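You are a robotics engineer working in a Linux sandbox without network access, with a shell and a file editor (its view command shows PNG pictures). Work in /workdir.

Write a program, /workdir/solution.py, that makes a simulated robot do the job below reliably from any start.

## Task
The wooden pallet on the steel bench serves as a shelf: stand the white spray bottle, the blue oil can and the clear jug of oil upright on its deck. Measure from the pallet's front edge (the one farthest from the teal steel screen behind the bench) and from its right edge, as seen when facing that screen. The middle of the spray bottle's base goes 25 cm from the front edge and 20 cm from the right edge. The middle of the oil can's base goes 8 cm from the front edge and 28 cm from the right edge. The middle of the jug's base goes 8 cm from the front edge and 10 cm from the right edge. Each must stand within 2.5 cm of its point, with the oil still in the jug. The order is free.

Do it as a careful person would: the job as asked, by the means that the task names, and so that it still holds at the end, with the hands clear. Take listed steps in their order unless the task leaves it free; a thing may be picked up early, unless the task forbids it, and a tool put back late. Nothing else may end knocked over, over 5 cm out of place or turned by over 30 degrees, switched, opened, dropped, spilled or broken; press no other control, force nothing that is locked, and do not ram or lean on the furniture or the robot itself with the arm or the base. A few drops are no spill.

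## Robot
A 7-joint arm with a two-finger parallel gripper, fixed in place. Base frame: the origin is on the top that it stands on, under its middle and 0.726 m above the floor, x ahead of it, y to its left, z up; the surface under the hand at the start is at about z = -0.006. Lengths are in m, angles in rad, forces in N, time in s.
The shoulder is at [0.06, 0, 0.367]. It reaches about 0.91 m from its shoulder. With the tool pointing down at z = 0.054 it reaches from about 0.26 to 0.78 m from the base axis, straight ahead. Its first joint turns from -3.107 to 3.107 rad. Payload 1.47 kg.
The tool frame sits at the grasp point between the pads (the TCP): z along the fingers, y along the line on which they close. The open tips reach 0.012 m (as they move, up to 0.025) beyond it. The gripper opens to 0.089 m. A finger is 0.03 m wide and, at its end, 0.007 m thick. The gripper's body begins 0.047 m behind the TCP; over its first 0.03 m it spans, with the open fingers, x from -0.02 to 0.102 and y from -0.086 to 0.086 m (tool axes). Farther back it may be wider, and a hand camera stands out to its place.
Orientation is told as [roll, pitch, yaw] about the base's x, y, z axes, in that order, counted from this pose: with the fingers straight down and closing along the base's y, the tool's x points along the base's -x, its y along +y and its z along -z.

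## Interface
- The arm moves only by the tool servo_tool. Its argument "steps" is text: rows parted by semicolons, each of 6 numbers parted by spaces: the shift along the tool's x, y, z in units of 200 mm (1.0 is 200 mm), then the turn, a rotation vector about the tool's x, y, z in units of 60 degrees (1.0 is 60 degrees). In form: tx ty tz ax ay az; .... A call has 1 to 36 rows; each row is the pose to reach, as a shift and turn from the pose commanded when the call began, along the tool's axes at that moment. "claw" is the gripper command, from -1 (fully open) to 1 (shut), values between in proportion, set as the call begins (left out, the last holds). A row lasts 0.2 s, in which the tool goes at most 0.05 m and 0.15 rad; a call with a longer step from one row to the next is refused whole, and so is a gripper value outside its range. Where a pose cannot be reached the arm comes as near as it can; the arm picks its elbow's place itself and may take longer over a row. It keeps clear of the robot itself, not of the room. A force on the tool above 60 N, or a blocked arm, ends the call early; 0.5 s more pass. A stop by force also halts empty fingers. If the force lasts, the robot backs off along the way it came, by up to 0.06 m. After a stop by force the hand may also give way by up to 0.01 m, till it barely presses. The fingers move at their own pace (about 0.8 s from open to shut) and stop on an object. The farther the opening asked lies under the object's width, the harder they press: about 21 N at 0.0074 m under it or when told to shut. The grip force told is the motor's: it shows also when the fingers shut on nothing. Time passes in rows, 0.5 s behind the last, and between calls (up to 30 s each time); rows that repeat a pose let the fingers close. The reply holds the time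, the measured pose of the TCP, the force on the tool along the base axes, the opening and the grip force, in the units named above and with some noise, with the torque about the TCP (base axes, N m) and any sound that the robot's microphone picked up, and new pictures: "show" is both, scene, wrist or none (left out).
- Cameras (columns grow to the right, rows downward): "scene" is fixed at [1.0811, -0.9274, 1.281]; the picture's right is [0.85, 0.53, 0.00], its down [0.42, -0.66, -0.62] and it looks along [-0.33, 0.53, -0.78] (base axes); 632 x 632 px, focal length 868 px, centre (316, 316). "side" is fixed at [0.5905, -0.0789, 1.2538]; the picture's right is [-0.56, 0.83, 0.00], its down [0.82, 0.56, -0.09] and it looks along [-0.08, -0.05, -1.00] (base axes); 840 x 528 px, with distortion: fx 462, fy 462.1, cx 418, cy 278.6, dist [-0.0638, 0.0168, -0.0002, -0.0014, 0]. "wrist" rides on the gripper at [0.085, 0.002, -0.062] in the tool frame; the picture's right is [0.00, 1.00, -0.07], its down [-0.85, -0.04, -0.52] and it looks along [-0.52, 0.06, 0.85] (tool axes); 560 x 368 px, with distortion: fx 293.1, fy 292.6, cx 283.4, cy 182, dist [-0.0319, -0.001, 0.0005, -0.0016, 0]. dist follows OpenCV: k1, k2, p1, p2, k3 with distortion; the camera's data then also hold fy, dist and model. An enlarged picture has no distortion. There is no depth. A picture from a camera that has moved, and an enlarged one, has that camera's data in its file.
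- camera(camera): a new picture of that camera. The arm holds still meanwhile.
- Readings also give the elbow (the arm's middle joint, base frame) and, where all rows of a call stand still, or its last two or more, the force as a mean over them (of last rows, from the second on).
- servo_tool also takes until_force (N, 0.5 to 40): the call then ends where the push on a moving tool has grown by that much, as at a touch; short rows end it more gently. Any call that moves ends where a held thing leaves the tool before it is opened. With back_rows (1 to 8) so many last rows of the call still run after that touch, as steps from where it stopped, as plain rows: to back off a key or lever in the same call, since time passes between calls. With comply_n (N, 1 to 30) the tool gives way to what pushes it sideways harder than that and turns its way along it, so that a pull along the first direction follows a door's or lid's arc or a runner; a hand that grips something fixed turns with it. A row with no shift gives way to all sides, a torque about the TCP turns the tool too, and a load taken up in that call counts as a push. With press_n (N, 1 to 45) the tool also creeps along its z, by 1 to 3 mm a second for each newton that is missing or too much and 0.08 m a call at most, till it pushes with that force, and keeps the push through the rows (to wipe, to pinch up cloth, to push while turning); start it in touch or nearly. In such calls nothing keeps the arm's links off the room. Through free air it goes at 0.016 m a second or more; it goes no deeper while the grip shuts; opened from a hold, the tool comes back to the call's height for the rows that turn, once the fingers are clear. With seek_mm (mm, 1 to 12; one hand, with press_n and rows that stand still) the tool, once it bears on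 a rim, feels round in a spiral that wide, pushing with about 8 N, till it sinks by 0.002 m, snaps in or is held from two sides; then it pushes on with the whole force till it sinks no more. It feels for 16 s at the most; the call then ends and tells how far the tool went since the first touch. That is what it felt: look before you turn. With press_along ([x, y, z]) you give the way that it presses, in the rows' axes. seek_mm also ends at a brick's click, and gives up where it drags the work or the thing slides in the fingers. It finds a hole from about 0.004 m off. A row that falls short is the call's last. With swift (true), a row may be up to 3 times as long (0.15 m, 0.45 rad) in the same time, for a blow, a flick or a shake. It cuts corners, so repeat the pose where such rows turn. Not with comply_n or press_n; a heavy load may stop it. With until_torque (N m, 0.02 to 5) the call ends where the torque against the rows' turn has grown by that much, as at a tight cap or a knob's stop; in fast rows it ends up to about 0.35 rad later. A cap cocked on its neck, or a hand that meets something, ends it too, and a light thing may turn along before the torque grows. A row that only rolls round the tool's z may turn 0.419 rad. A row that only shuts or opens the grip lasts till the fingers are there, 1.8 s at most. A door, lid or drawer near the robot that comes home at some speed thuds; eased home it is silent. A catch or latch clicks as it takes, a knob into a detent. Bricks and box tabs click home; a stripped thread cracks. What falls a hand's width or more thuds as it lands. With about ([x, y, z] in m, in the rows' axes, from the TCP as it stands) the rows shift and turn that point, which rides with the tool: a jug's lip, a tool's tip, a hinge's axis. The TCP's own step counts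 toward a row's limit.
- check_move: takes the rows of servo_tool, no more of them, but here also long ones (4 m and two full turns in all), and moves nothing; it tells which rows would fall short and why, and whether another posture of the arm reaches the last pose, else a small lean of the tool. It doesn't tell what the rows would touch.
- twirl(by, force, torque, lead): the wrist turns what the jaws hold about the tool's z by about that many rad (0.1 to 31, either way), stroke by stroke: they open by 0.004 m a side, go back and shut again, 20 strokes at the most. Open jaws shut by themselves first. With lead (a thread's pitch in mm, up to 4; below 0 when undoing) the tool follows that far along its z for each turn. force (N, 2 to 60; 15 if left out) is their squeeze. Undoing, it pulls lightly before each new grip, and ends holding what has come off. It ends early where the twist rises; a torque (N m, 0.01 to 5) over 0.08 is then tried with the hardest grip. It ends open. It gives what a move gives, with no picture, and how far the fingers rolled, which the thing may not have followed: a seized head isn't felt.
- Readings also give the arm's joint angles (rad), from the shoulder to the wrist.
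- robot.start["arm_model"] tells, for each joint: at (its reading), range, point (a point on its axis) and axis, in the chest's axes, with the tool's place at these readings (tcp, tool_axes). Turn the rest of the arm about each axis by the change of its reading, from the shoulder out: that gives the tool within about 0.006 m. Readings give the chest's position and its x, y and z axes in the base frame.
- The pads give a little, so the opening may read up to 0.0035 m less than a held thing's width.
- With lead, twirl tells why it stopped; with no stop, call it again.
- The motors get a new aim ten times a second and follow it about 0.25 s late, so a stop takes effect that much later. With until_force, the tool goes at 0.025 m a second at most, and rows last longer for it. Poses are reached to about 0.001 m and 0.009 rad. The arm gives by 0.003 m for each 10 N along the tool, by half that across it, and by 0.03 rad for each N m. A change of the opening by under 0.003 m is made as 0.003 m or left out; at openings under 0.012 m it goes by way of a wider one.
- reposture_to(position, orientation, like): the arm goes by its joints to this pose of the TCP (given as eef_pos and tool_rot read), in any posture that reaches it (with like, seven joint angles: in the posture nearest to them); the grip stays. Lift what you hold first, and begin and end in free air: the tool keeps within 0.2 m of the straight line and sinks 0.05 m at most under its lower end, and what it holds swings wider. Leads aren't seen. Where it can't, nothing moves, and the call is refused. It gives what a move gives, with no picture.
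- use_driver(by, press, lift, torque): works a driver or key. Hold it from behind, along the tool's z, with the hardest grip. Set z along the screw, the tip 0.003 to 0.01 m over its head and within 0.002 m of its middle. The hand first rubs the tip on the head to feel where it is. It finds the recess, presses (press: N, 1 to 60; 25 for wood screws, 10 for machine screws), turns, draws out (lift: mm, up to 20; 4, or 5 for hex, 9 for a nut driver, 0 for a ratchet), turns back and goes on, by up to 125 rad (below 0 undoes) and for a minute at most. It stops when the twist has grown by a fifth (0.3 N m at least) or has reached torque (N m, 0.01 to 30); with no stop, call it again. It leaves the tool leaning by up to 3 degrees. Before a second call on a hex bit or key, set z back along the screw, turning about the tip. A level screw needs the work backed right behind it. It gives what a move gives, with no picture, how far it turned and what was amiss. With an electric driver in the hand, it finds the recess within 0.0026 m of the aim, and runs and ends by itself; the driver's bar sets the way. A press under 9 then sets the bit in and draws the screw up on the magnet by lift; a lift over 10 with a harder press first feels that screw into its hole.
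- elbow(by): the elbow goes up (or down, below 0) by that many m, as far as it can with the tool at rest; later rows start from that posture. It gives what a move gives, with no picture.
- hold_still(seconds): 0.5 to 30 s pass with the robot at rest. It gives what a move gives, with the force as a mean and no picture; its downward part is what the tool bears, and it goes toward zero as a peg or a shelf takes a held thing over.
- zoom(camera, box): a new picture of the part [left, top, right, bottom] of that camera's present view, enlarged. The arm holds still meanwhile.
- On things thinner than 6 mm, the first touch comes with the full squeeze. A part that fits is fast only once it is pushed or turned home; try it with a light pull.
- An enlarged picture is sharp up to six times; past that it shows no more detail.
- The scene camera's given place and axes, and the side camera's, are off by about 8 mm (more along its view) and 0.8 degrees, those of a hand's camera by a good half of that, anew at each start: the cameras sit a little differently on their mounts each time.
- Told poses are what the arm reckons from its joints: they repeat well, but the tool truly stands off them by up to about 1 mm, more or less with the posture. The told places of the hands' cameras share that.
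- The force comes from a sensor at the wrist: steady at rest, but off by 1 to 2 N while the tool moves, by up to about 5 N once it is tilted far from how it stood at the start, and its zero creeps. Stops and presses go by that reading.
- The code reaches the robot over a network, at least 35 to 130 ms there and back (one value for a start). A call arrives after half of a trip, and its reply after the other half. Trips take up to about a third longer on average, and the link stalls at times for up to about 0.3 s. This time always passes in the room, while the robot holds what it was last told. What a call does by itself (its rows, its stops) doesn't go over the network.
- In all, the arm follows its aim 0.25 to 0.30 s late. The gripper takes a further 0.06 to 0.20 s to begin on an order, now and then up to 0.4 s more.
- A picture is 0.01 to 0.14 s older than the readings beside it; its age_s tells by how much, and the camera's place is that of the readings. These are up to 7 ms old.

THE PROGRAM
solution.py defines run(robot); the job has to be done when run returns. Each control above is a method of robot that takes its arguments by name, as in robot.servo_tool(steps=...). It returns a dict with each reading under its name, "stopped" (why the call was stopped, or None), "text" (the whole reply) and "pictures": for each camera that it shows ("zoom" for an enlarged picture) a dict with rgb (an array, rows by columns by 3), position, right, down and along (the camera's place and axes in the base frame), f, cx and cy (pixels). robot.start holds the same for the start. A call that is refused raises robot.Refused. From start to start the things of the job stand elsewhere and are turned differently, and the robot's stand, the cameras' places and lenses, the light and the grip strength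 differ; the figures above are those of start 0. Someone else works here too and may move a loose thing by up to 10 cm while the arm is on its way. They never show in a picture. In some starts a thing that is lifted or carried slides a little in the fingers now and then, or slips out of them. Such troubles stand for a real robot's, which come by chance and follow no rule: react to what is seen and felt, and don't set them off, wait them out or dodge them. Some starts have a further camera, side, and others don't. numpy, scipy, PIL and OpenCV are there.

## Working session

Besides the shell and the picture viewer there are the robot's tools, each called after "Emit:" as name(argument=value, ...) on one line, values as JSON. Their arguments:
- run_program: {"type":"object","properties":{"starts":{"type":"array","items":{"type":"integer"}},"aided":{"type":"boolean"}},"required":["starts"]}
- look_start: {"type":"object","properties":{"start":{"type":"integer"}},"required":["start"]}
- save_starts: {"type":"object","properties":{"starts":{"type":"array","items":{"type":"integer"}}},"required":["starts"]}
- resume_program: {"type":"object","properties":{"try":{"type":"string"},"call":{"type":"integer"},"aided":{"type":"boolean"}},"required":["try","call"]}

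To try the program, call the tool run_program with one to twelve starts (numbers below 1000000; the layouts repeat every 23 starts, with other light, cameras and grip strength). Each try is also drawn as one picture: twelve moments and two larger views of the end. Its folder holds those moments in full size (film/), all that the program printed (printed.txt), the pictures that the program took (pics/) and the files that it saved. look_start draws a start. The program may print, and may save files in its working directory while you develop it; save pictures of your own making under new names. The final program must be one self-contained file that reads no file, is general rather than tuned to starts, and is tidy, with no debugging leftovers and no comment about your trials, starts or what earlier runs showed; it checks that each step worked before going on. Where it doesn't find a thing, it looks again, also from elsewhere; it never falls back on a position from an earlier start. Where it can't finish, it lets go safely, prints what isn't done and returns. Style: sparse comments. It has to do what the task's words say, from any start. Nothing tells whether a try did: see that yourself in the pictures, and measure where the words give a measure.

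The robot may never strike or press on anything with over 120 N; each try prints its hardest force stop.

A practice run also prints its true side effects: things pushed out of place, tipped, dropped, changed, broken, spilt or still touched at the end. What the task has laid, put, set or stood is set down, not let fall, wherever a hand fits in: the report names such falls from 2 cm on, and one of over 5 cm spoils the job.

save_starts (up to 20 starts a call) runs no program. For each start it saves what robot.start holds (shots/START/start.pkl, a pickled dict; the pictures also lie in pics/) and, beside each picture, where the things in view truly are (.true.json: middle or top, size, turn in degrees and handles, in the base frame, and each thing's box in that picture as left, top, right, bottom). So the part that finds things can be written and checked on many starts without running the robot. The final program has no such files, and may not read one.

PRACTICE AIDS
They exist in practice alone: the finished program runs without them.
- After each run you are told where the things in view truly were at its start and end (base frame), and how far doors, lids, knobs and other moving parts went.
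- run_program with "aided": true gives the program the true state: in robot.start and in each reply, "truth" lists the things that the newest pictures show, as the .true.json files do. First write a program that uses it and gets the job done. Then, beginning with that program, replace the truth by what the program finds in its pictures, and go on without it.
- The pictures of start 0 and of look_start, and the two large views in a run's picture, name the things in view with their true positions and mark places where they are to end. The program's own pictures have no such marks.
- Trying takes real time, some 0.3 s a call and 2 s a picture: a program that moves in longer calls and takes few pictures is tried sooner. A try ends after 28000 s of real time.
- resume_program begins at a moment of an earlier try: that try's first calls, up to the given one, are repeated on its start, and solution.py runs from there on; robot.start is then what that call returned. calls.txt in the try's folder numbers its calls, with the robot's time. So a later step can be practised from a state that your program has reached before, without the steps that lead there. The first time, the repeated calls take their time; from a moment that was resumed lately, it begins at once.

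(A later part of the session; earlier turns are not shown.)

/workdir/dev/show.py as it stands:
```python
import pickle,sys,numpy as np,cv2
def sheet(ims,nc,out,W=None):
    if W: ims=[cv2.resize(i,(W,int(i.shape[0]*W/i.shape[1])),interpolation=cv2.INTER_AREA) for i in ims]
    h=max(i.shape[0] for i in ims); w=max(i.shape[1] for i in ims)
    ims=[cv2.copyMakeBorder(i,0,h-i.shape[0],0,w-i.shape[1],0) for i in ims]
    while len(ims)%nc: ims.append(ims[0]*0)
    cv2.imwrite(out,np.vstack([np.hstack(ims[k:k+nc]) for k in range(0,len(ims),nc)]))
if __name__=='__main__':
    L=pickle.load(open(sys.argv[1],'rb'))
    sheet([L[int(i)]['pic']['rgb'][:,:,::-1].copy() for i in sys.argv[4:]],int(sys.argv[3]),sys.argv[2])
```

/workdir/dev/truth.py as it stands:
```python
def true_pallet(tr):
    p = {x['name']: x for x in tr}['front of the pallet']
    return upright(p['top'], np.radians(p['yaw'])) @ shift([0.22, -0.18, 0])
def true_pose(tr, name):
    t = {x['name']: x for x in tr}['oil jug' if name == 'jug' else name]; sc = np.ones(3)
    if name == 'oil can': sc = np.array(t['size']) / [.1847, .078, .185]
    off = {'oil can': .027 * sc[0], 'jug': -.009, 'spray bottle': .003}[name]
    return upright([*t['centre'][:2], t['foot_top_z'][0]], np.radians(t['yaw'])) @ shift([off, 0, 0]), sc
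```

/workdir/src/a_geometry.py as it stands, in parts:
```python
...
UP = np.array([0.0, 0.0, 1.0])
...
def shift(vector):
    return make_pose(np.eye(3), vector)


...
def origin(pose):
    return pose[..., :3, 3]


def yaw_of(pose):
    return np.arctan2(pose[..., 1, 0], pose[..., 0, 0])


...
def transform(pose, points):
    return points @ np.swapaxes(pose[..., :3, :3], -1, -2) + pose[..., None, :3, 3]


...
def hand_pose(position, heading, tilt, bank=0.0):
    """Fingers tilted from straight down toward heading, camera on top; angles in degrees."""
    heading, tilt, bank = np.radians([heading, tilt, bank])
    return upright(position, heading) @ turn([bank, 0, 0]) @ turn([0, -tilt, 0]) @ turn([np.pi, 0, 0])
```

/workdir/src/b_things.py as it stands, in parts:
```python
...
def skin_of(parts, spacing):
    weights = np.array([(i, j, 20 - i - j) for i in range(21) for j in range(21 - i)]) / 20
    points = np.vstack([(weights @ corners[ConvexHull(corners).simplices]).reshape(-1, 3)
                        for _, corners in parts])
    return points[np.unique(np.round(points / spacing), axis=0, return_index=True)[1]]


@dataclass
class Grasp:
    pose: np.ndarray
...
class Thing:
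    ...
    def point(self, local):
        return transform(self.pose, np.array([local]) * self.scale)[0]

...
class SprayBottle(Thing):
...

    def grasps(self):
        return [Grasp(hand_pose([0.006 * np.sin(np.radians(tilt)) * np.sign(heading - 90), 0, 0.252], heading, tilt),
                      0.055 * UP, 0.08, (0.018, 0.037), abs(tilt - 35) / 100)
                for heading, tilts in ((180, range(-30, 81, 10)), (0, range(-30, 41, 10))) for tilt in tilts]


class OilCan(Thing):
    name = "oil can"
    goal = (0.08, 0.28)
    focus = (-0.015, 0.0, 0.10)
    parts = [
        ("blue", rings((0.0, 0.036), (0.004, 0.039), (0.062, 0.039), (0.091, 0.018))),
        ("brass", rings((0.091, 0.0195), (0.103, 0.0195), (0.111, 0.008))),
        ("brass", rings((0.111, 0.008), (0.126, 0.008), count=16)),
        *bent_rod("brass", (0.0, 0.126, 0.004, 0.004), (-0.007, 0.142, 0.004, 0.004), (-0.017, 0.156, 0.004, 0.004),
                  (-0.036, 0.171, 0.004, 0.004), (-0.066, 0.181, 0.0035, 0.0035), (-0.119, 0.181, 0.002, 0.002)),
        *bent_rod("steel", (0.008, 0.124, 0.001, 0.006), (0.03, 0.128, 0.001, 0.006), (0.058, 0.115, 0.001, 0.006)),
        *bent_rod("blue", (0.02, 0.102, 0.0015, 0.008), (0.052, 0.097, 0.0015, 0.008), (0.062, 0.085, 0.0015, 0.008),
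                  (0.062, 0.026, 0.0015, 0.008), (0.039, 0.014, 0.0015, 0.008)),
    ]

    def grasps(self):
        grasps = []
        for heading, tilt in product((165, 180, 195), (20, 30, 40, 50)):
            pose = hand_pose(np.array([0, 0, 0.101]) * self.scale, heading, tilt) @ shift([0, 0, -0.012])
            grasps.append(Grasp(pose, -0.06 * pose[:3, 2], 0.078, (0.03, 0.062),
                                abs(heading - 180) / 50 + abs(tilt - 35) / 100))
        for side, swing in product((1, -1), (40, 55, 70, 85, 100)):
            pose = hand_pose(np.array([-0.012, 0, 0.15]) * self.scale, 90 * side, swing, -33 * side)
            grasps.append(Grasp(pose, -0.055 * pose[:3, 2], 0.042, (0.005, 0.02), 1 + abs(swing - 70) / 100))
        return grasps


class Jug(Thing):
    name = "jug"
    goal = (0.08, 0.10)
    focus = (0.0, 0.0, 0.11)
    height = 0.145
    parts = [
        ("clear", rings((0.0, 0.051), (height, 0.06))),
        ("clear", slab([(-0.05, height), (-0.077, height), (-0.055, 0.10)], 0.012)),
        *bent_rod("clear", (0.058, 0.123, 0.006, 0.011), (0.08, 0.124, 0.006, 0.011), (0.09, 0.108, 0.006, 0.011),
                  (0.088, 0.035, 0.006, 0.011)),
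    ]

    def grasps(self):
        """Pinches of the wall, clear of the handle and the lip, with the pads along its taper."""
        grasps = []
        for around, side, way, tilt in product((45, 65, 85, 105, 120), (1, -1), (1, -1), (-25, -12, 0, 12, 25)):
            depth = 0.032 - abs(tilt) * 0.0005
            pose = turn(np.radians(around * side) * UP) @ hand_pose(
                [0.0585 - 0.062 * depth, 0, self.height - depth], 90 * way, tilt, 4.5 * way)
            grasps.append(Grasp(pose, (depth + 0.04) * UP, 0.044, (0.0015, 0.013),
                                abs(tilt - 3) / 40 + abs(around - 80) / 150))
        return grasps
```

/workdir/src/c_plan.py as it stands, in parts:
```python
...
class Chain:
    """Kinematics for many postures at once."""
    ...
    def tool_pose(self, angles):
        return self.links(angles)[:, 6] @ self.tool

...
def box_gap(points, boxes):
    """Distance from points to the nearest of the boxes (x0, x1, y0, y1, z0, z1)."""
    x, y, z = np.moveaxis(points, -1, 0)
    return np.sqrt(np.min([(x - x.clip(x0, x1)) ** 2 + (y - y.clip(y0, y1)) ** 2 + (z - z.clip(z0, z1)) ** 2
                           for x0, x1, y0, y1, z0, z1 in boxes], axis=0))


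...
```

View /workdir/v/a.jpg

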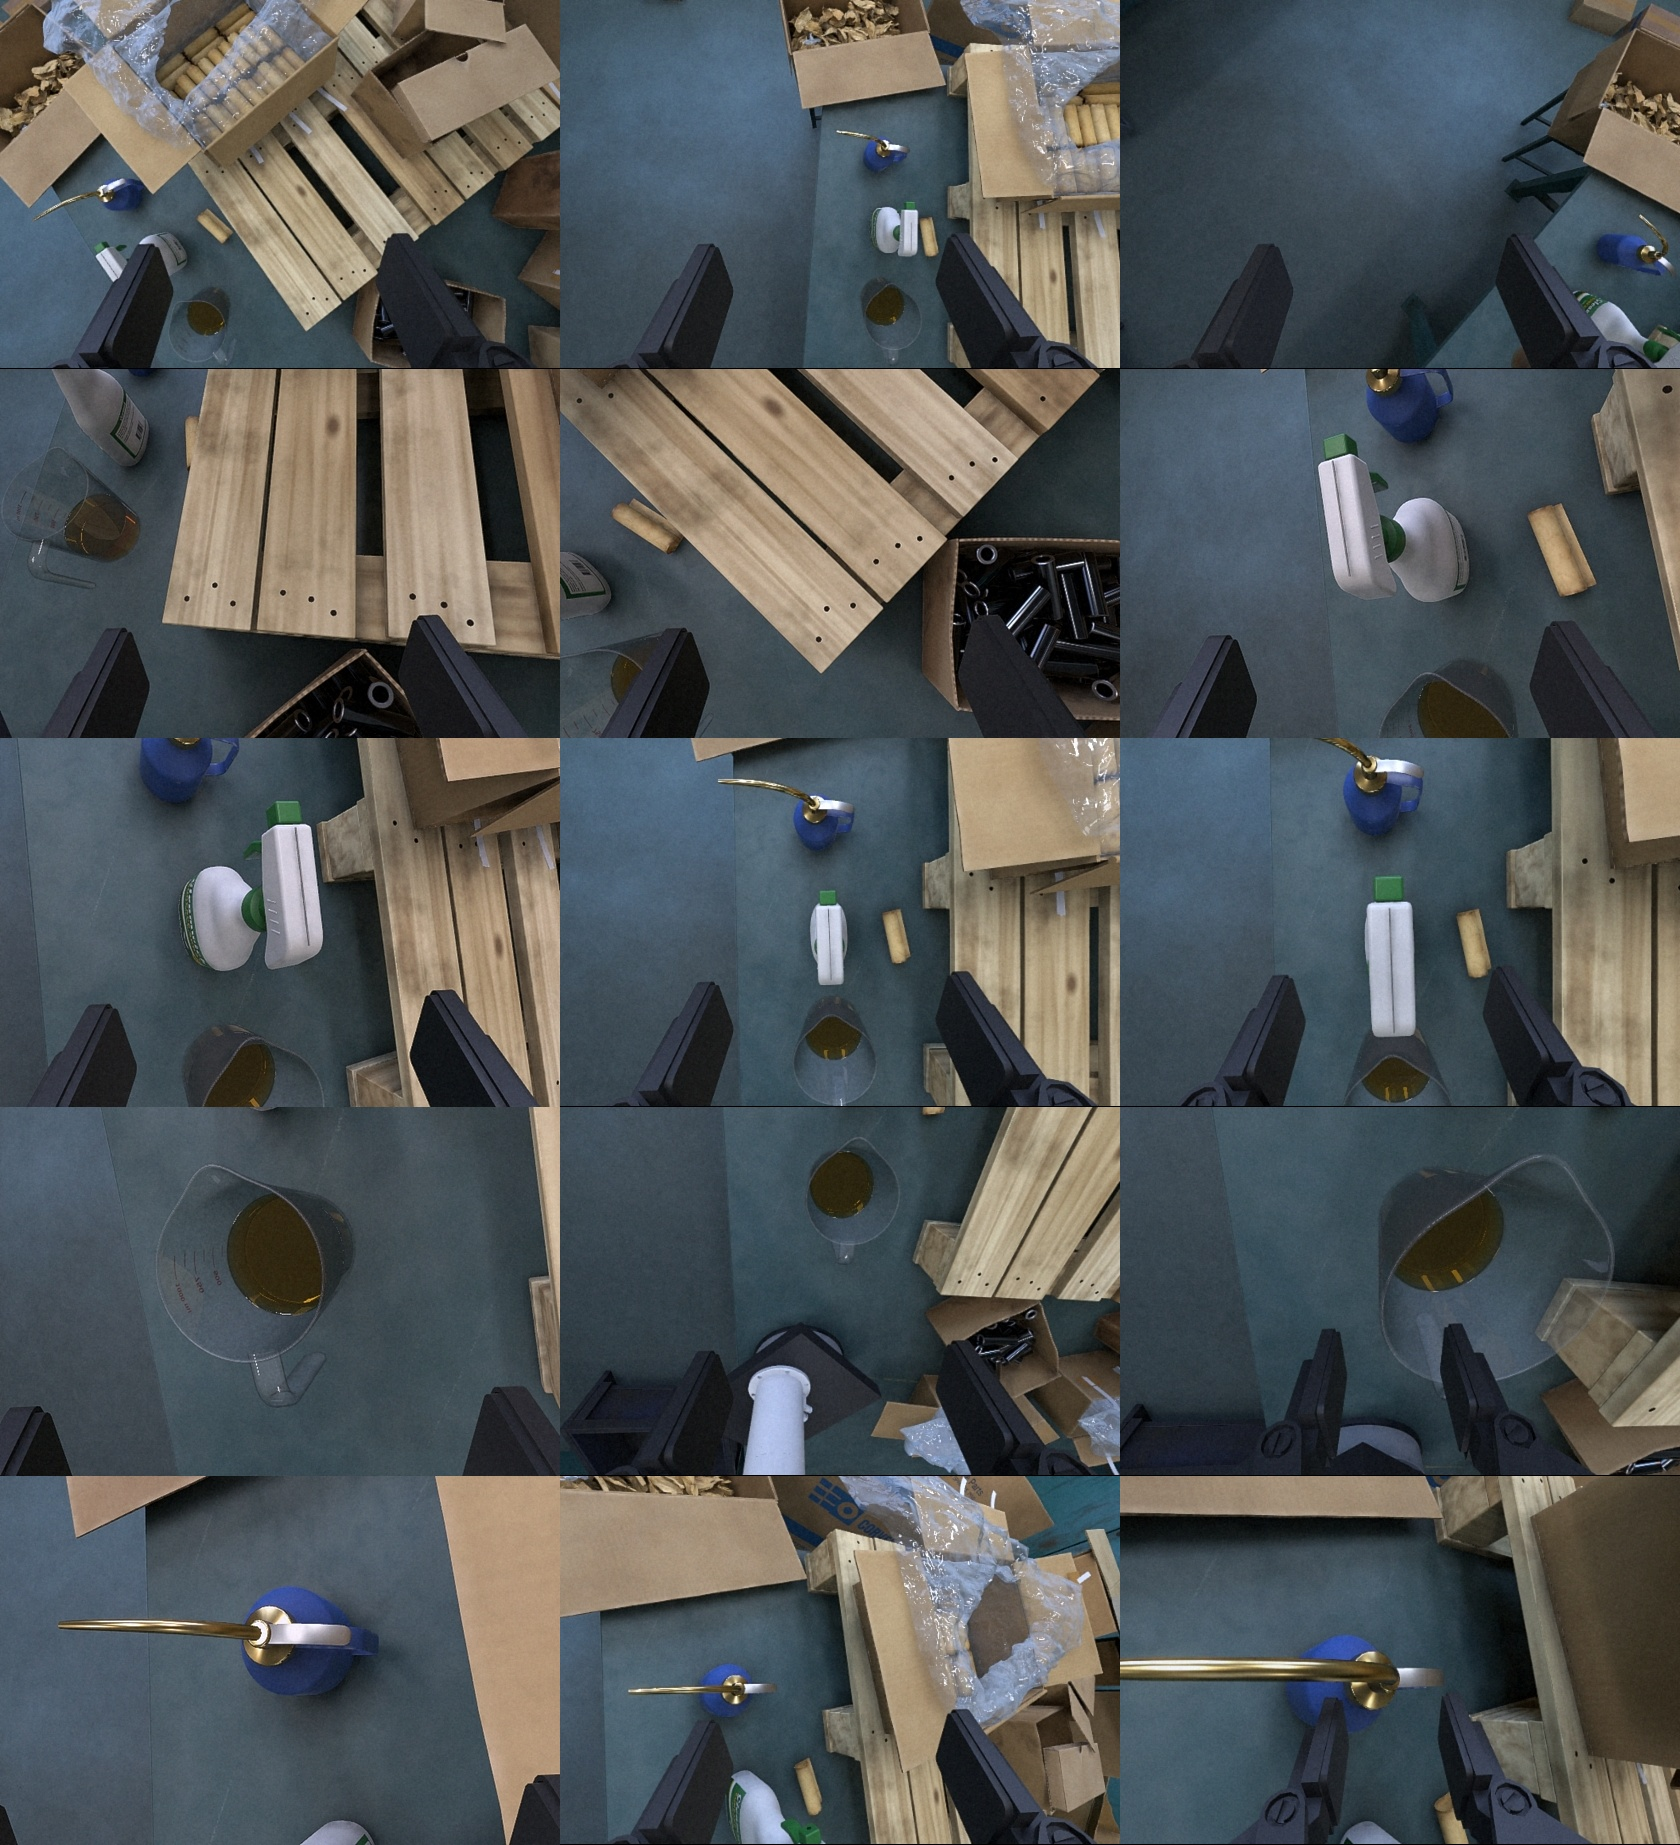

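```bash
cd /workdir && tail -5 runs/008_start5/calls.txt | cut -c1-420; python3 - <<'E'
import pickle,numpy as np
np.set_printoptions(precision=3,suppress=True,linewidth=170)
L=pickle.load(open('runs/008_start5/log.pkl','rb'))
print([(t['name'],t.get('centre')) for t in L[-1]['truth']]); print(L[-1]['truth'][0])
for r in ('4','13'):
    L=pickle.load(open(f'runs/008_start{r}/log.pkl','rb'))
    for l in L:
        if 'jug' in l['tag']: print(l['tag'],l['q'],l['tool'][:3,3])
E
cat dev/tplan.py; python3 - <<'E'
import sys; sys.path.insert(0,'/workdir/dev')
import pickle
from show import sheet
ims=[]
for r in ('4','13'):
    L=pickle.load(open(f'/workdir/runs/008_start{r}/log.pkl','rb'))
    ims+=[l['pic']['rgb'][:,:,::-1].copy() for l in L if l['tag'].startswith(('at ','held ') if r=='4' else ('at ',))]
L=pickle.load(open(f'/workdir/runs/008_start4/log.pkl','rb'))
ims+=[l['pic']['rgb'][:,:,::-1].copy() for l in L if l['tag'].startswith('placed')][::2]
sheet(ims,3,'/workdir/v/a.jpg',480)
E
```

```text
44 61.6 s servo_tool
45 63.3 s servo_tool
46 65.5 s reposture_to
47 67.0 s reposture_to
48 69.0 s reposture_to
[('spray bottle', [0.669, -0.45, 0.284]), ('front of the pallet', None), ('oil can', [0.717, 0.028, 0.085]), ('oil jug', [0.242, 0.008, 0.063])]
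{'name': 'spray bottle', 'centre': [0.669, -0.45, 0.284], 'size': [0.111, 0.058, 0.27], 'yaw': 118.0, 'tilt': 2, 'foot_top_z': [0.147, 0.422]}
jug [ 0.312 -1.253 -0.644  2.66  -0.164  1.312 -0.141] [ 0.303 -0.047  0.4  ]
jug [ 1.501 -0.974 -0.101  2.817 -0.651  1.51   1.262] [0.225 0.154 0.336]
above jug [ 0.639 -0.81   0.019  2.461 -0.035  1.709  0.15 ] [0.218 0.11  0.4  ]
pre jug [ 0.618 -0.564  0.047  2.991 -0.03   0.932  0.175] [0.217 0.109 0.178]
at jug [ 0.588 -0.237  0.066  3.032 -0.063  0.565  0.208] [0.217 0.11  0.111]
held jug [ 0.452  0.761 -0.11   1.086 -0.105  1.431 -0.572] [0.662 0.2   0.275]
placed jug [ 0.316  0.127 -0.216  2.023  0.932  0.473 -0.637] [0.67  0.098 0.368]
placed jug [ 0.284  0.138  0.138  2.004 -1.021  0.538  0.911] [0.644 0.204 0.367]
jug [-1.44  -0.3   -0.04   2.421  0.628  0.96  -0.791] [ 0.19  -0.393  0.335]
jug [-0.564 -0.335 -0.014  2.443 -0.6    0.923  0.667] [ 0.352 -0.291  0.338]
above jug [-0.812 -0.335 -0.017  2.173 -0.084  1.292 -0.154] [ 0.306 -0.294  0.4  ]
pre jug [-0.796 -0.016 -0.051  2.562 -0.138  0.585 -0.087] [ 0.307 -0.293  0.175]
at jug [-0.787  0.211 -0.072  2.574 -0.176  0.347 -0.047] [ 0.307 -0.294  0.103]
held jug [-1.045  0.079 -0.403  2.138 -0.056  0.916 -0.195] [ 0.107 -0.472  0.268]
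placed jug [-1.375 -0.356  0.012  2.463  0.639  0.986 -0.808] [ 0.235 -0.357  0.336]
placed jug [-0.412 -0.384  0.002  2.482 -0.588  0.944  0.672] [ 0.381 -0.233  0.338]
import pickle,json,time,sys
exec(''.join(open(f'/workdir/src/{f}.py').read() for f in ['a_geometry','b_things','c_plan']))
np.set_printoptions(precision=2,suppress=True,linewidth=170)
exec(open('/workdir/dev/truth.py').read())
for i in ([int(a) for a in sys.argv[1:]] or range(23)):
    s=pickle.load(open(f'shots/{i}/start.pkl','rb')); ch=Chain(s)
    tr=json.load(open(f'shots/{i}/pics/000_scene.true.json'))['things']
    things=[SprayBottle(),OilCan(),Jug()]; pal=true_pallet(tr)
    for t in things: t.pose,t.scale=true_pose(tr,t.name)
    for t in things:
        t0=time.time(); room=Room(ch,pal,things,t); p=plan_pick(room,t,t.spot(pal),t.grasps())
        if p:
            z=p.grasp.pose[:3,2]
            print(i,t.name,'cost %.2f'%p.cost,origin(p.grasp.pose),'az %.0f tilt %.0f'%(np.degrees(np.arctan2(z[1],z[0])),np.degrees(np.arccos(-z[2]))),p.posture,'%.1fs'%(time.time()-t0))
        else: print(i,t.name,'NONE','%.1fs'%(time.time()-t0))
        t.pose=upright(t.spot(pal),ch.bearing(t.spot(pal))+np.pi)
```

View /workdir/v/a.jpg

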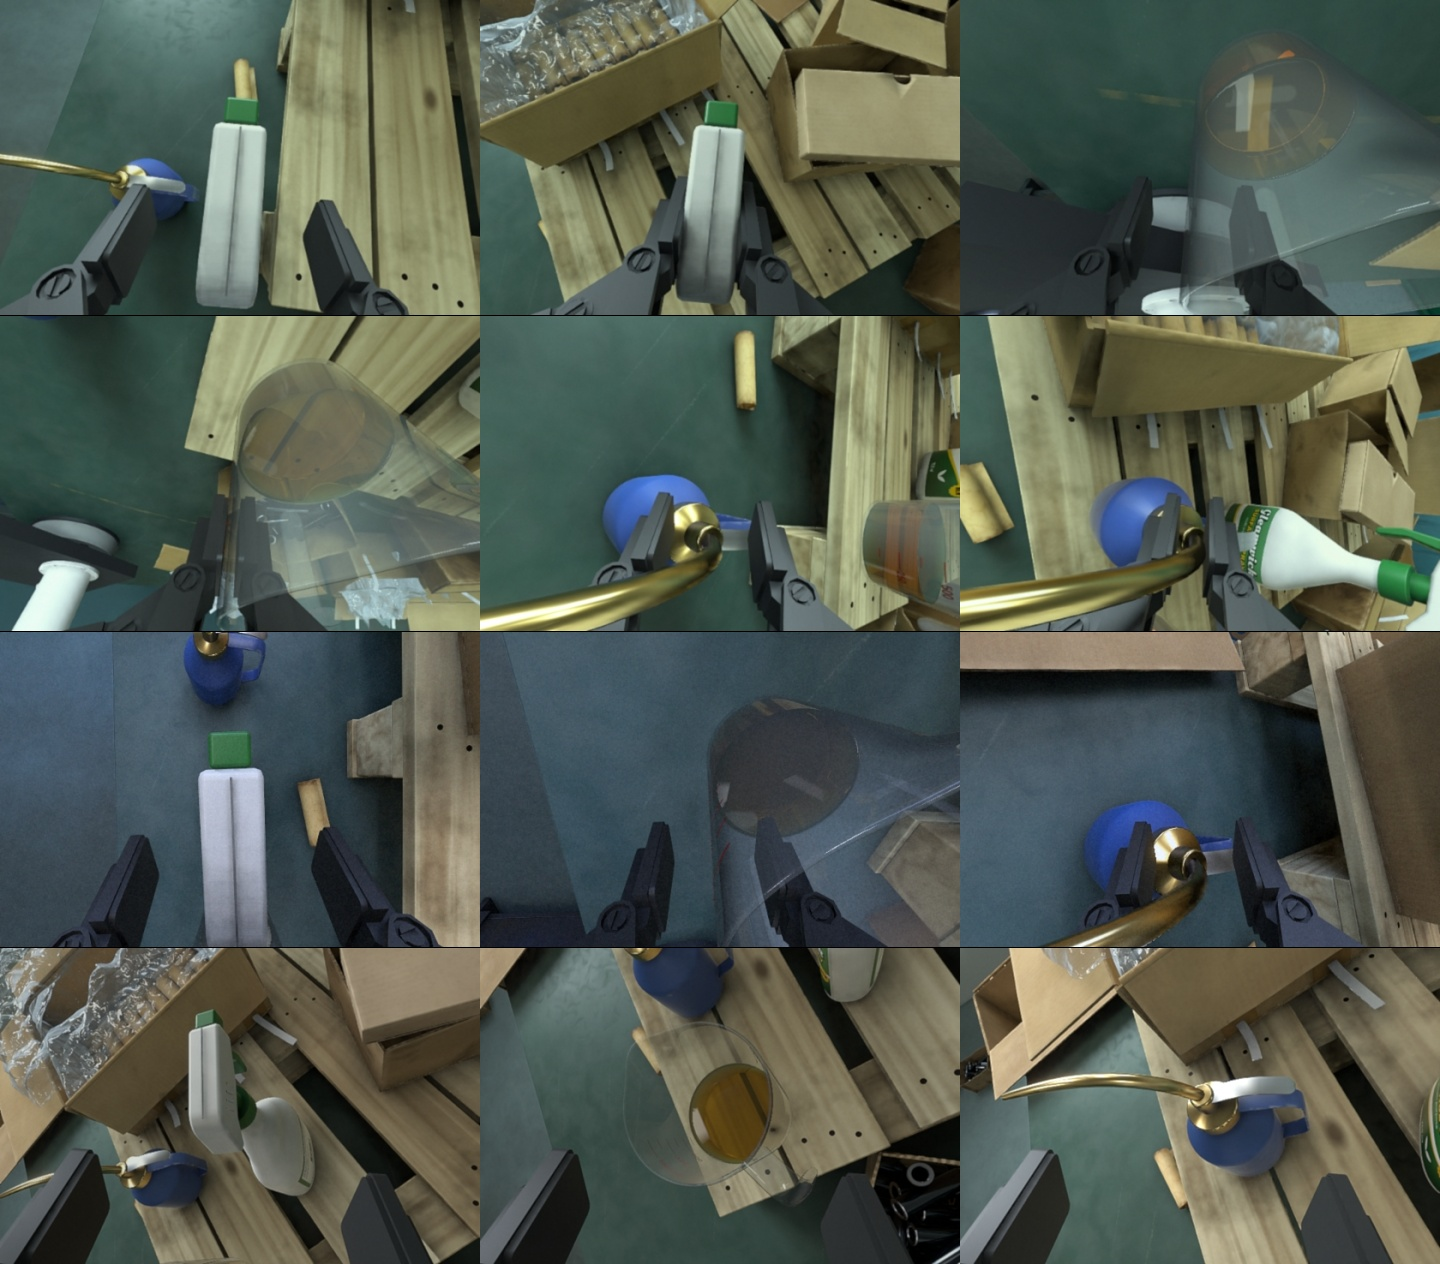

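```bash
cd /workdir && python3 - <<'E'
import re
p='src/b_things.py'; s=open(p).read()
old=s[s.index("    def grasps(self):\n        return [Grasp(hand_pose([0.006"):s.index("class OilCan")]
new='''    def grasps(self):
        """Pinches of the head's flat sides, above the collar."""
        return [Grasp(pinch_from_above(0.0, 0.229, heading, tilt), 0.06 * UP, 0.08, (0.017, 0.028), abs(tilt - 25) / 100)
                for heading, tilts in ((180, range(-30, 81, 10)), (0, range(-30, 41, 10))) for tilt in tilts]


'''
s=s.replace(old,new)
old=s[s.index("    def grasps(self):\n        grasps = []\n        for heading, tilt in product((165"):s.index("class Jug")]
new='''    def grasps(self):
        """Pinches of the spout's root, which lies over the can's middle: from above, or else from the side."""
        length, _, height = self.scale
        grasps = [Grasp(pinch_from_above(-0.011 * length, 0.132 * height, heading, tilt), 0.07 * UP, 0.07,
                        (0.003, 0.019), abs(tilt - 20) / 100)
                  for heading, tilts in ((180, range(0, 71, 10)), (0, range(-30, 21, 10))) for tilt in tilts]
        for side, swing in product((1, -1), (50, 62, 75, 88, 100)):
            pose = hand_pose([-0.0125 * length, 0, 0.151 * height], 90 * side, swing, -33 * side) @ shift([0, 0, -0.006])
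            grasps.append(Grasp(pose, np.array([0, -0.06 * side, 0]), 0.05, (0.003, 0.019), 1.5 + abs(swing - 80) / 100))
        return grasps


'''
s=s.replace(old,new)
s=s.replace('''@dataclass
class Grasp:''','''def pinch_from_above(x, lowest, heading, tilt):
    """A hand that closes along y, with its pads about x and their lowest corner at the given height."""
    drop = 0.024 * np.cos(np.radians(tilt)) + 0.015 * abs(np.sin(np.radians(tilt)))
    ahead = 0.006 * np.sin(np.radians(tilt)) * np.cos(np.radians(heading))
    return hand_pose([x - ahead, 0, lowest + drop], heading, tilt)


@dataclass
class Grasp:''')
open(p,'w').write(s)
E
cat > dev/tgrasp.py <<'E'
exec(''.join(open(f'/workdir/src/{f}.py').read() for f in ['a_geometry','b_things','c_plan']))
np.set_printoptions(precision=1,suppress=True,linewidth=170)
def boxes(w):
    h=w/2; tip=.025-.013*(w/.089)**2.3
    B=[]
    for s in (1,-1):
        for y0,y1,z0,z1,xw in ((h,h+.008,tip-.012,tip,.015),(h,h+.013,tip-.04,tip-.012,.015),(h,h+.028,-.047,tip-.04,.012)):
            B.append((-xw,xw,min(s*y0,s*y1),max(s*y0,s*y1),z0,z1))
    return B,[(-.02,.02,-h-.042,h+.042,-.08,-.047),(.07,.112,-.025,.025,-.1,-.05),(-.064,.04,-.05,.05,-.2,-.077)]
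for t in (SprayBottle(),OilCan(),Jug()):
    sk=skin_of(t.parts,.002)
    for g in t.grasps()[::1 if t.name!='jug' else 7]:
        F,H=boxes(g.opening); gf=gh=1
        for a in np.linspace(0,1,13):
            P=transform(np.linalg.inv(shift(a*g.back_off)@g.pose),sk); gf=min(gf,box_gap(P,F).min()); gh=min(gh,box_gap(P,H).min())
        gu=min(box_gap(transform(np.linalg.inv(shift(g.back_off+a*UP)@g.pose),sk),F+H).min() for a in np.linspace(0,.1,11))
        P=transform(np.linalg.inv(g.pose),sk); m=(abs(P[:,0])<.015)&(P[:,2]<.0245)&(P[:,2]>-.016)
        z=g.pose[:3,2]
        print(t.name,'az %4.0f tilt %3.0f'%(np.degrees(np.arctan2(z[1],z[0])),np.degrees(np.arccos(-z[2]))),'finger %.0f hand %.0f up %.0f'%(gf*1e3,gh*1e3,gu*1e3),'span %.1f %.1f'%(P[m,1].min()*1e3,P[m,1].max()*1e3))
E
python3 dev/tgrasp.py
```

```text
spray bottle az    0 tilt  30 finger 28 hand 19 up 40 span -12.0 12.0
spray bottle az    0 tilt  20 finger 28 hand 25 up 40 span -12.0 12.0
spray bottle az    0 tilt  10 finger 28 hand 29 up 40 span -12.0 12.0
spray bottle az   90 tilt   0 finger 28 hand 31 up 40 span -12.0 12.0
spray bottle az  180 tilt  10 finger 28 hand 29 up 40 span -12.0 12.0
spray bottle az  180 tilt  20 finger 28 hand 28 up 40 span -12.0 12.0
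spray bottle az  180 tilt  30 finger 28 hand 26 up 40 span -12.0 12.0
spray bottle az  180 tilt  40 finger 28 hand 24 up 39 span -12.0 12.0
spray bottle az  180 tilt  50 finger 27 hand 23 up 38 span -12.0 12.0
spray bottle az  180 tilt  60 finger 27 hand 22 up 37 span -12.0 12.0
spray bottle az  180 tilt  70 finger 26 hand 23 up 36 span -12.0 12.0
spray bottle az  180 tilt  80 finger 26 hand 18 up 35 span -12.0 12.0
spray bottle az -180 tilt  30 finger 28 hand 26 up 40 span -12.0 12.0
spray bottle az -180 tilt  20 finger 28 hand 28 up 40 span -12.0 12.0
spray bottle az -180 tilt  10 finger 28 hand 29 up 40 span -12.0 12.0
spray bottle az  -90 tilt   0 finger 28 hand 31 up 40 span -12.0 12.0
spray bottle az   -0 tilt  10 finger 28 hand 29 up 40 span -12.0 12.0
spray bottle az   -0 tilt  20 finger 28 hand 25 up 40 span -12.0 12.0
spray bottle az   -0 tilt  30 finger 28 hand 19 up 40 span -12.0 12.0
spray bottle az   -0 tilt  40 finger 28 hand 12 up 39 span -12.0 12.0
oil can az   90 tilt   0 finger 30 hand 22 up 48 span -4.0 4.0
oil can az  180 tilt  10 finger 30 hand 35 up 52 span -4.0 4.0
oil can az  180 tilt  20 finger 30 hand 43 up 55 span -4.0 4.0
oil can az  180 tilt  30 finger 30 hand 49 up 56 span -4.0 4.0
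oil can az  180 tilt  40 finger 30 hand 52 up 54 span -4.0 4.0
oil can az  180 tilt  50 finger 30 hand 47 up 52 span -4.0 4.0
oil can az  180 tilt  60 finger 31 hand 37 up 50 span -4.0 4.0
oil can az  180 tilt  70 finger 30 hand 27 up 48 span -4.0 4.0
oil can az -180 tilt  30 finger 30 hand 49 up 56 span -4.0 4.0
oil can az -180 tilt  20 finger 30 hand 43 up 55 span -4.0 4.0
oil can az -180 tilt  10 finger 30 hand 36 up 52 span -4.0 4.0
oil can az  -90 tilt   0 finger 30 hand 28 up 48 span -4.0 4.0
oil can az   -0 tilt  10 finger 31 hand 24 up 49 span -4.0 4.0
oil can az   -0 tilt  20 finger 31 hand 17 up 49 span -4.0 4.0
oil can az   65 tilt  57 finger 13 hand 24 up 34 span -9.4 3.6
oil can az   74 tilt  67 finger 14 hand 32 up 35 span -8.5 3.6
oil can az   82 tilt  77 finger 15 hand 41 up 37 span -8.0 3.6
oil can az   89 tilt  88 finger 16 hand 43 up 39 span -7.9 3.6
oil can az   95 tilt  98 finger 15 hand 32 up 38 span -7.9 3.6
oil can az  -65 tilt  57 finger 13 hand 24 up 34 span -3.6 9.4
oil can az  -74 tilt  67 finger 14 hand 32 up 35 span -3.6 8.0
oil can az  -82 tilt  77 finger 15 hand 41 up 37 span -3.6 7.9
oil can az  -89 tilt  88 finger 16 hand 43 up 39 span -3.6 7.9
oil can az  -95 tilt  98 finger 15 hand 32 up 38 span -3.6 7.9
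jug az  -55 tilt  25 finger 0 hand 16 up 15 span -118.5 1.9
jug az -135 tilt   5 finger 0 hand 15 up 19 span -1.8 117.6
jug az   55 tilt  25 finger 0 hand 16 up 15 span -118.5 1.9
jug az  -45 tilt  13 finger 0 hand 16 up 17 span -118.5 1.9
jug az  -45 tilt  13 finger 0 hand 16 up 17 span -1.9 118.5
jug az   35 tilt  25 finger 0 hand 16 up 15 span -1.8 118.4
jug az  -95 tilt   5 finger 0 hand 15 up 19 span -117.4 1.6
jug az  -15 tilt  25 finger 0 hand 16 up 15 span -1.7 118.2
jug az   25 tilt  13 finger 0 hand 16 up 17 span -1.7 118.3
jug az -145 tilt  13 finger 0 hand 16 up 17 span -118.4 1.8
jug az  155 tilt  25 finger 0 hand 16 up 15 span -118.3 1.8
jug az   75 tilt   5 finger 0 hand 15 up 19 span -1.7 117.5
jug az -140 tilt  25 finger 0 hand 16 up 15 span -118.3 1.7
jug az  130 tilt  13 finger 0 hand 16 up 17 span -118.2 1.7
jug az  130 tilt  13 finger 0 hand 16 up 17 span -1.7 118.2
```

```bash
cd /workdir && sed -i 's/swing, -33 \* side)/swing, -40 * side)/' src/b_things.py && python3 dev/tgrasp.py | grep "oil can" | tail -10 | head -5; OMP_NUM_THREADS=1 python3 dev/tplan.py | grep -E "oil can|NONE" | cut -c1-140; python3 - <<'E'
import pickle,json
exec(''.join(open(f'/workdir/src/{f}.py').read() for f in ['a_geometry','b_things','c_plan']))
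exec(open('/workdir/dev/truth.py').read())
np.set_printoptions(precision=3,suppress=True,linewidth=170)
s=pickle.load(open('shots/1/start.pkl','rb')); ch=Chain(s)
for q in ([0,-.1,0,1.65,0,.9,0],[0,-.25,0,1.6,0,1.25,0],[0,-.3,0,1.75,0,1.1,0],[0,-.35,0,1.8,0,1.1,0]):
    T=ch.tool_pose(np.array([q]))[0]; print(q,origin(T),transform(T,np.array([[.085,0,-.062]])),T[:3,:3]@[-.52,0,.85])
for i in (1,24):
    tr=json.load(open(f'shots/{i}/pics/000_scene.true.json'))['things']
    c=OilCan(); c.pose,c.scale=true_pose(tr,c.name); print(origin(c.pose),np.degrees(yaw_of(c.pose)),c.scale, origin(np.linalg.inv(true_pallet(tr))@c.pose))
    for n,p in dict(root=(-.012,0,.15),tip=(-.119,0,.181),mid=(-.06,0,.18),handle=(.062,0,.09)).items(): print(n,c.point(p),np.linalg.norm(c.point(p)-ch.shoulder))
E
```

```text
oil can az   62 tilt  61 finger 10 hand 20 up 34 span -7.9 3.6
oil can az   71 tilt  69 finger 11 hand 24 up 35 span -7.2 3.6
oil can az   80 tilt  79 finger 12 hand 37 up 37 span -7.2 3.6
oil can az   89 tilt  88 finger 14 hand 42 up 36 span -6.7 3.6
oil can az   96 tilt  98 finger 14 hand 32 up 37 span -6.7 3.6
0 oil can cost 2.37 [-0.01 -0.01  0.14] az 71 tilt 69 [ 0.92  0.87 -1.12  1.71 -0.   -0.1   0.08] 0.6s
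1 oil can NONE 0.1s
2 oil can cost 2.12 [-0.01 -0.01  0.15] az 80 tilt 79 [ 1.11  0.27 -0.66  2.43 -0.14 -0.9  -0.48] 0.9s
3 oil can cost 2.52 [-0.01 -0.    0.15] az 62 tilt 61 [ 0.93  0.14  0.05  1.98 -1.45  0.6   0.98] 0.6s
4 oil can cost 1.93 [-0.01  0.    0.16] az 180 tilt 60 [ 0.01  0.81  0.54  1.05  0.62  1.67 -1.86] 1.9s
5 oil can cost 1.11 [-0.01  0.    0.16] az -0 tilt 20 [ 0.28  0.84 -0.35  0.66 -0.09  1.67  1.57] 1.1s
6 oil can cost 2.75 [-0.01 -0.    0.15] az 62 tilt 61 [ 0.26 -0.09  0.05  2.24 -1.41  0.73  1.05] 2.2s
7 oil can cost 2.40 [-0.01  0.    0.15] az 180 tilt 60 [-0.07  1.07  1.34  1.31 -0.    1.18 -1.42] 2.1s
8 oil can cost 0.69 [-0.01  0.    0.17] az -0 tilt 10 [ 0.94  0.34 -0.33  1.42 -0.07  1.38  1.52] 2.1s
9 oil can cost 2.52 [-0.01 -0.    0.14] az 62 tilt 61 [ 0.81  0.14 -0.07  1.99 -1.57  0.34  0.96] 0.5s
10 oil can cost 2.50 [-0.02 -0.    0.16] az 62 tilt 61 [ 0.78  0.15 -0.02  1.97 -1.52  0.44  0.95] 0.5s
11 oil can cost 0.94 [-0.01  0.    0.16] az -0 tilt 20 [ 0.42 -0.04 -0.31  1.9  -0.36  1.36  1.84] 1.7s
12 oil can cost 2.50 [-0.02 -0.    0.16] az 62 tilt 61 [ 0.94  0.17  0.06  1.94 -1.44  0.61  0.97] 0.7s
13 oil can cost 2.88 [-0.01 -0.    0.15] az 62 tilt 61 [ 0.2   0.73 -1.21  1.82 -0.13  0.14  0.11] 0.6s
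14 oil can cost 2.53 [-0.02 -0.    0.16] az 62 tilt 61 [ 0.93  0.33  0.12  1.74 -1.37  0.73  0.92] 0.5s
15 oil can cost 2.59 [-0.02 -0.    0.16] az 62 tilt 61 [ 0.81  0.42  0.1   1.62 -1.38  0.58  0.82] 0.5s
16 oil can cost 2.52 [-0.02 -0.    0.15] az 62 tilt 61 [ 0.89  0.36  0.11  1.7  -1.39  0.65  0.88] 0.8s
17 oil can cost 3.21 [-0.01  0.    0.15] az 90 tilt 0 [ 1.55 -0.42 -0.06  2.24 -0.02  1.32 -1.6 ] 2.4s
18 oil can cost 1.21 [-0.01  0.    0.16] az 180 tilt 40 [ 0.11  0.63  0.56  1.19  0.38  1.47 -1.7 ] 2.4s
19 oil can cost 2.41 [-0.01 -0.01  0.15] az 71 tilt 69 [-0.06  0.75 -1.    1.78 -0.05 -0.23 -0.05] 0.5s
20 oil can cost 2.42 [-0.01 -0.    0.15] az 62 tilt 61 [ 0.82  0.39  0.09  1.66 -1.39  0.58  0.85] 0.6s
21 oil can cost 2.03 [-0.01 -0.01  0.15] az 80 tilt 79 [ 0.6   0.76 -0.87  1.84 -0.1  -0.62 -0.08] 0.6s
22 oil can cost 2.54 [-0.01 -0.    0.15] az 62 tilt 61 [ 0.97  0.14 -0.02  1.98 -1.52  0.44  0.96] 0.4s
[0, -0.1, 0, 1.65, 0, 0.9, 0] [ 0.64  -0.     0.607] [[ 0.666 -0.     0.709]] [ 0.142  0.    -0.986]
[0, -0.25, 0, 1.6, 0, 1.25, 0] [ 0.548 -0.     0.642] [[ 0.589 -0.     0.739]] [-0.007  0.    -0.996]
[0, -0.3, 0, 1.75, 0, 1.1, 0] [ 0.555 -0.     0.618] [[ 0.591 -0.     0.717]] [ 0.042  0.    -0.996]
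[0, -0.35, 0, 1.8, 0, 1.1, 0] [ 0.54  -0.     0.616] [[ 0.576 -0.     0.715]] [ 0.042  0.    -0.996]
[ 0.656  0.713 -0.005] -46.99999999999999 [1.05  1.038 1.049] [-0.518 -0.228 -0.13 ]
root [0.648 0.722 0.152] 0.955784321100789
tip [0.571 0.805 0.185] 0.9705268109165304
mid [0.613 0.759 0.184] 0.9572918485643688
handle [0.701 0.666 0.089] 0.9647350195160773
[ 0.656  0.713 -0.005] -46.99999999999999 [1.05  1.038 1.049] [-0.518 -0.228 -0.13 ]
root [0.648 0.722 0.152] 0.955784321100789
tip [0.571 0.805 0.185] 0.9705268109165304
mid [0.613 0.759 0.184] 0.9572918485643688
handle [0.701 0.666 0.089] 0.9647350195160773
```

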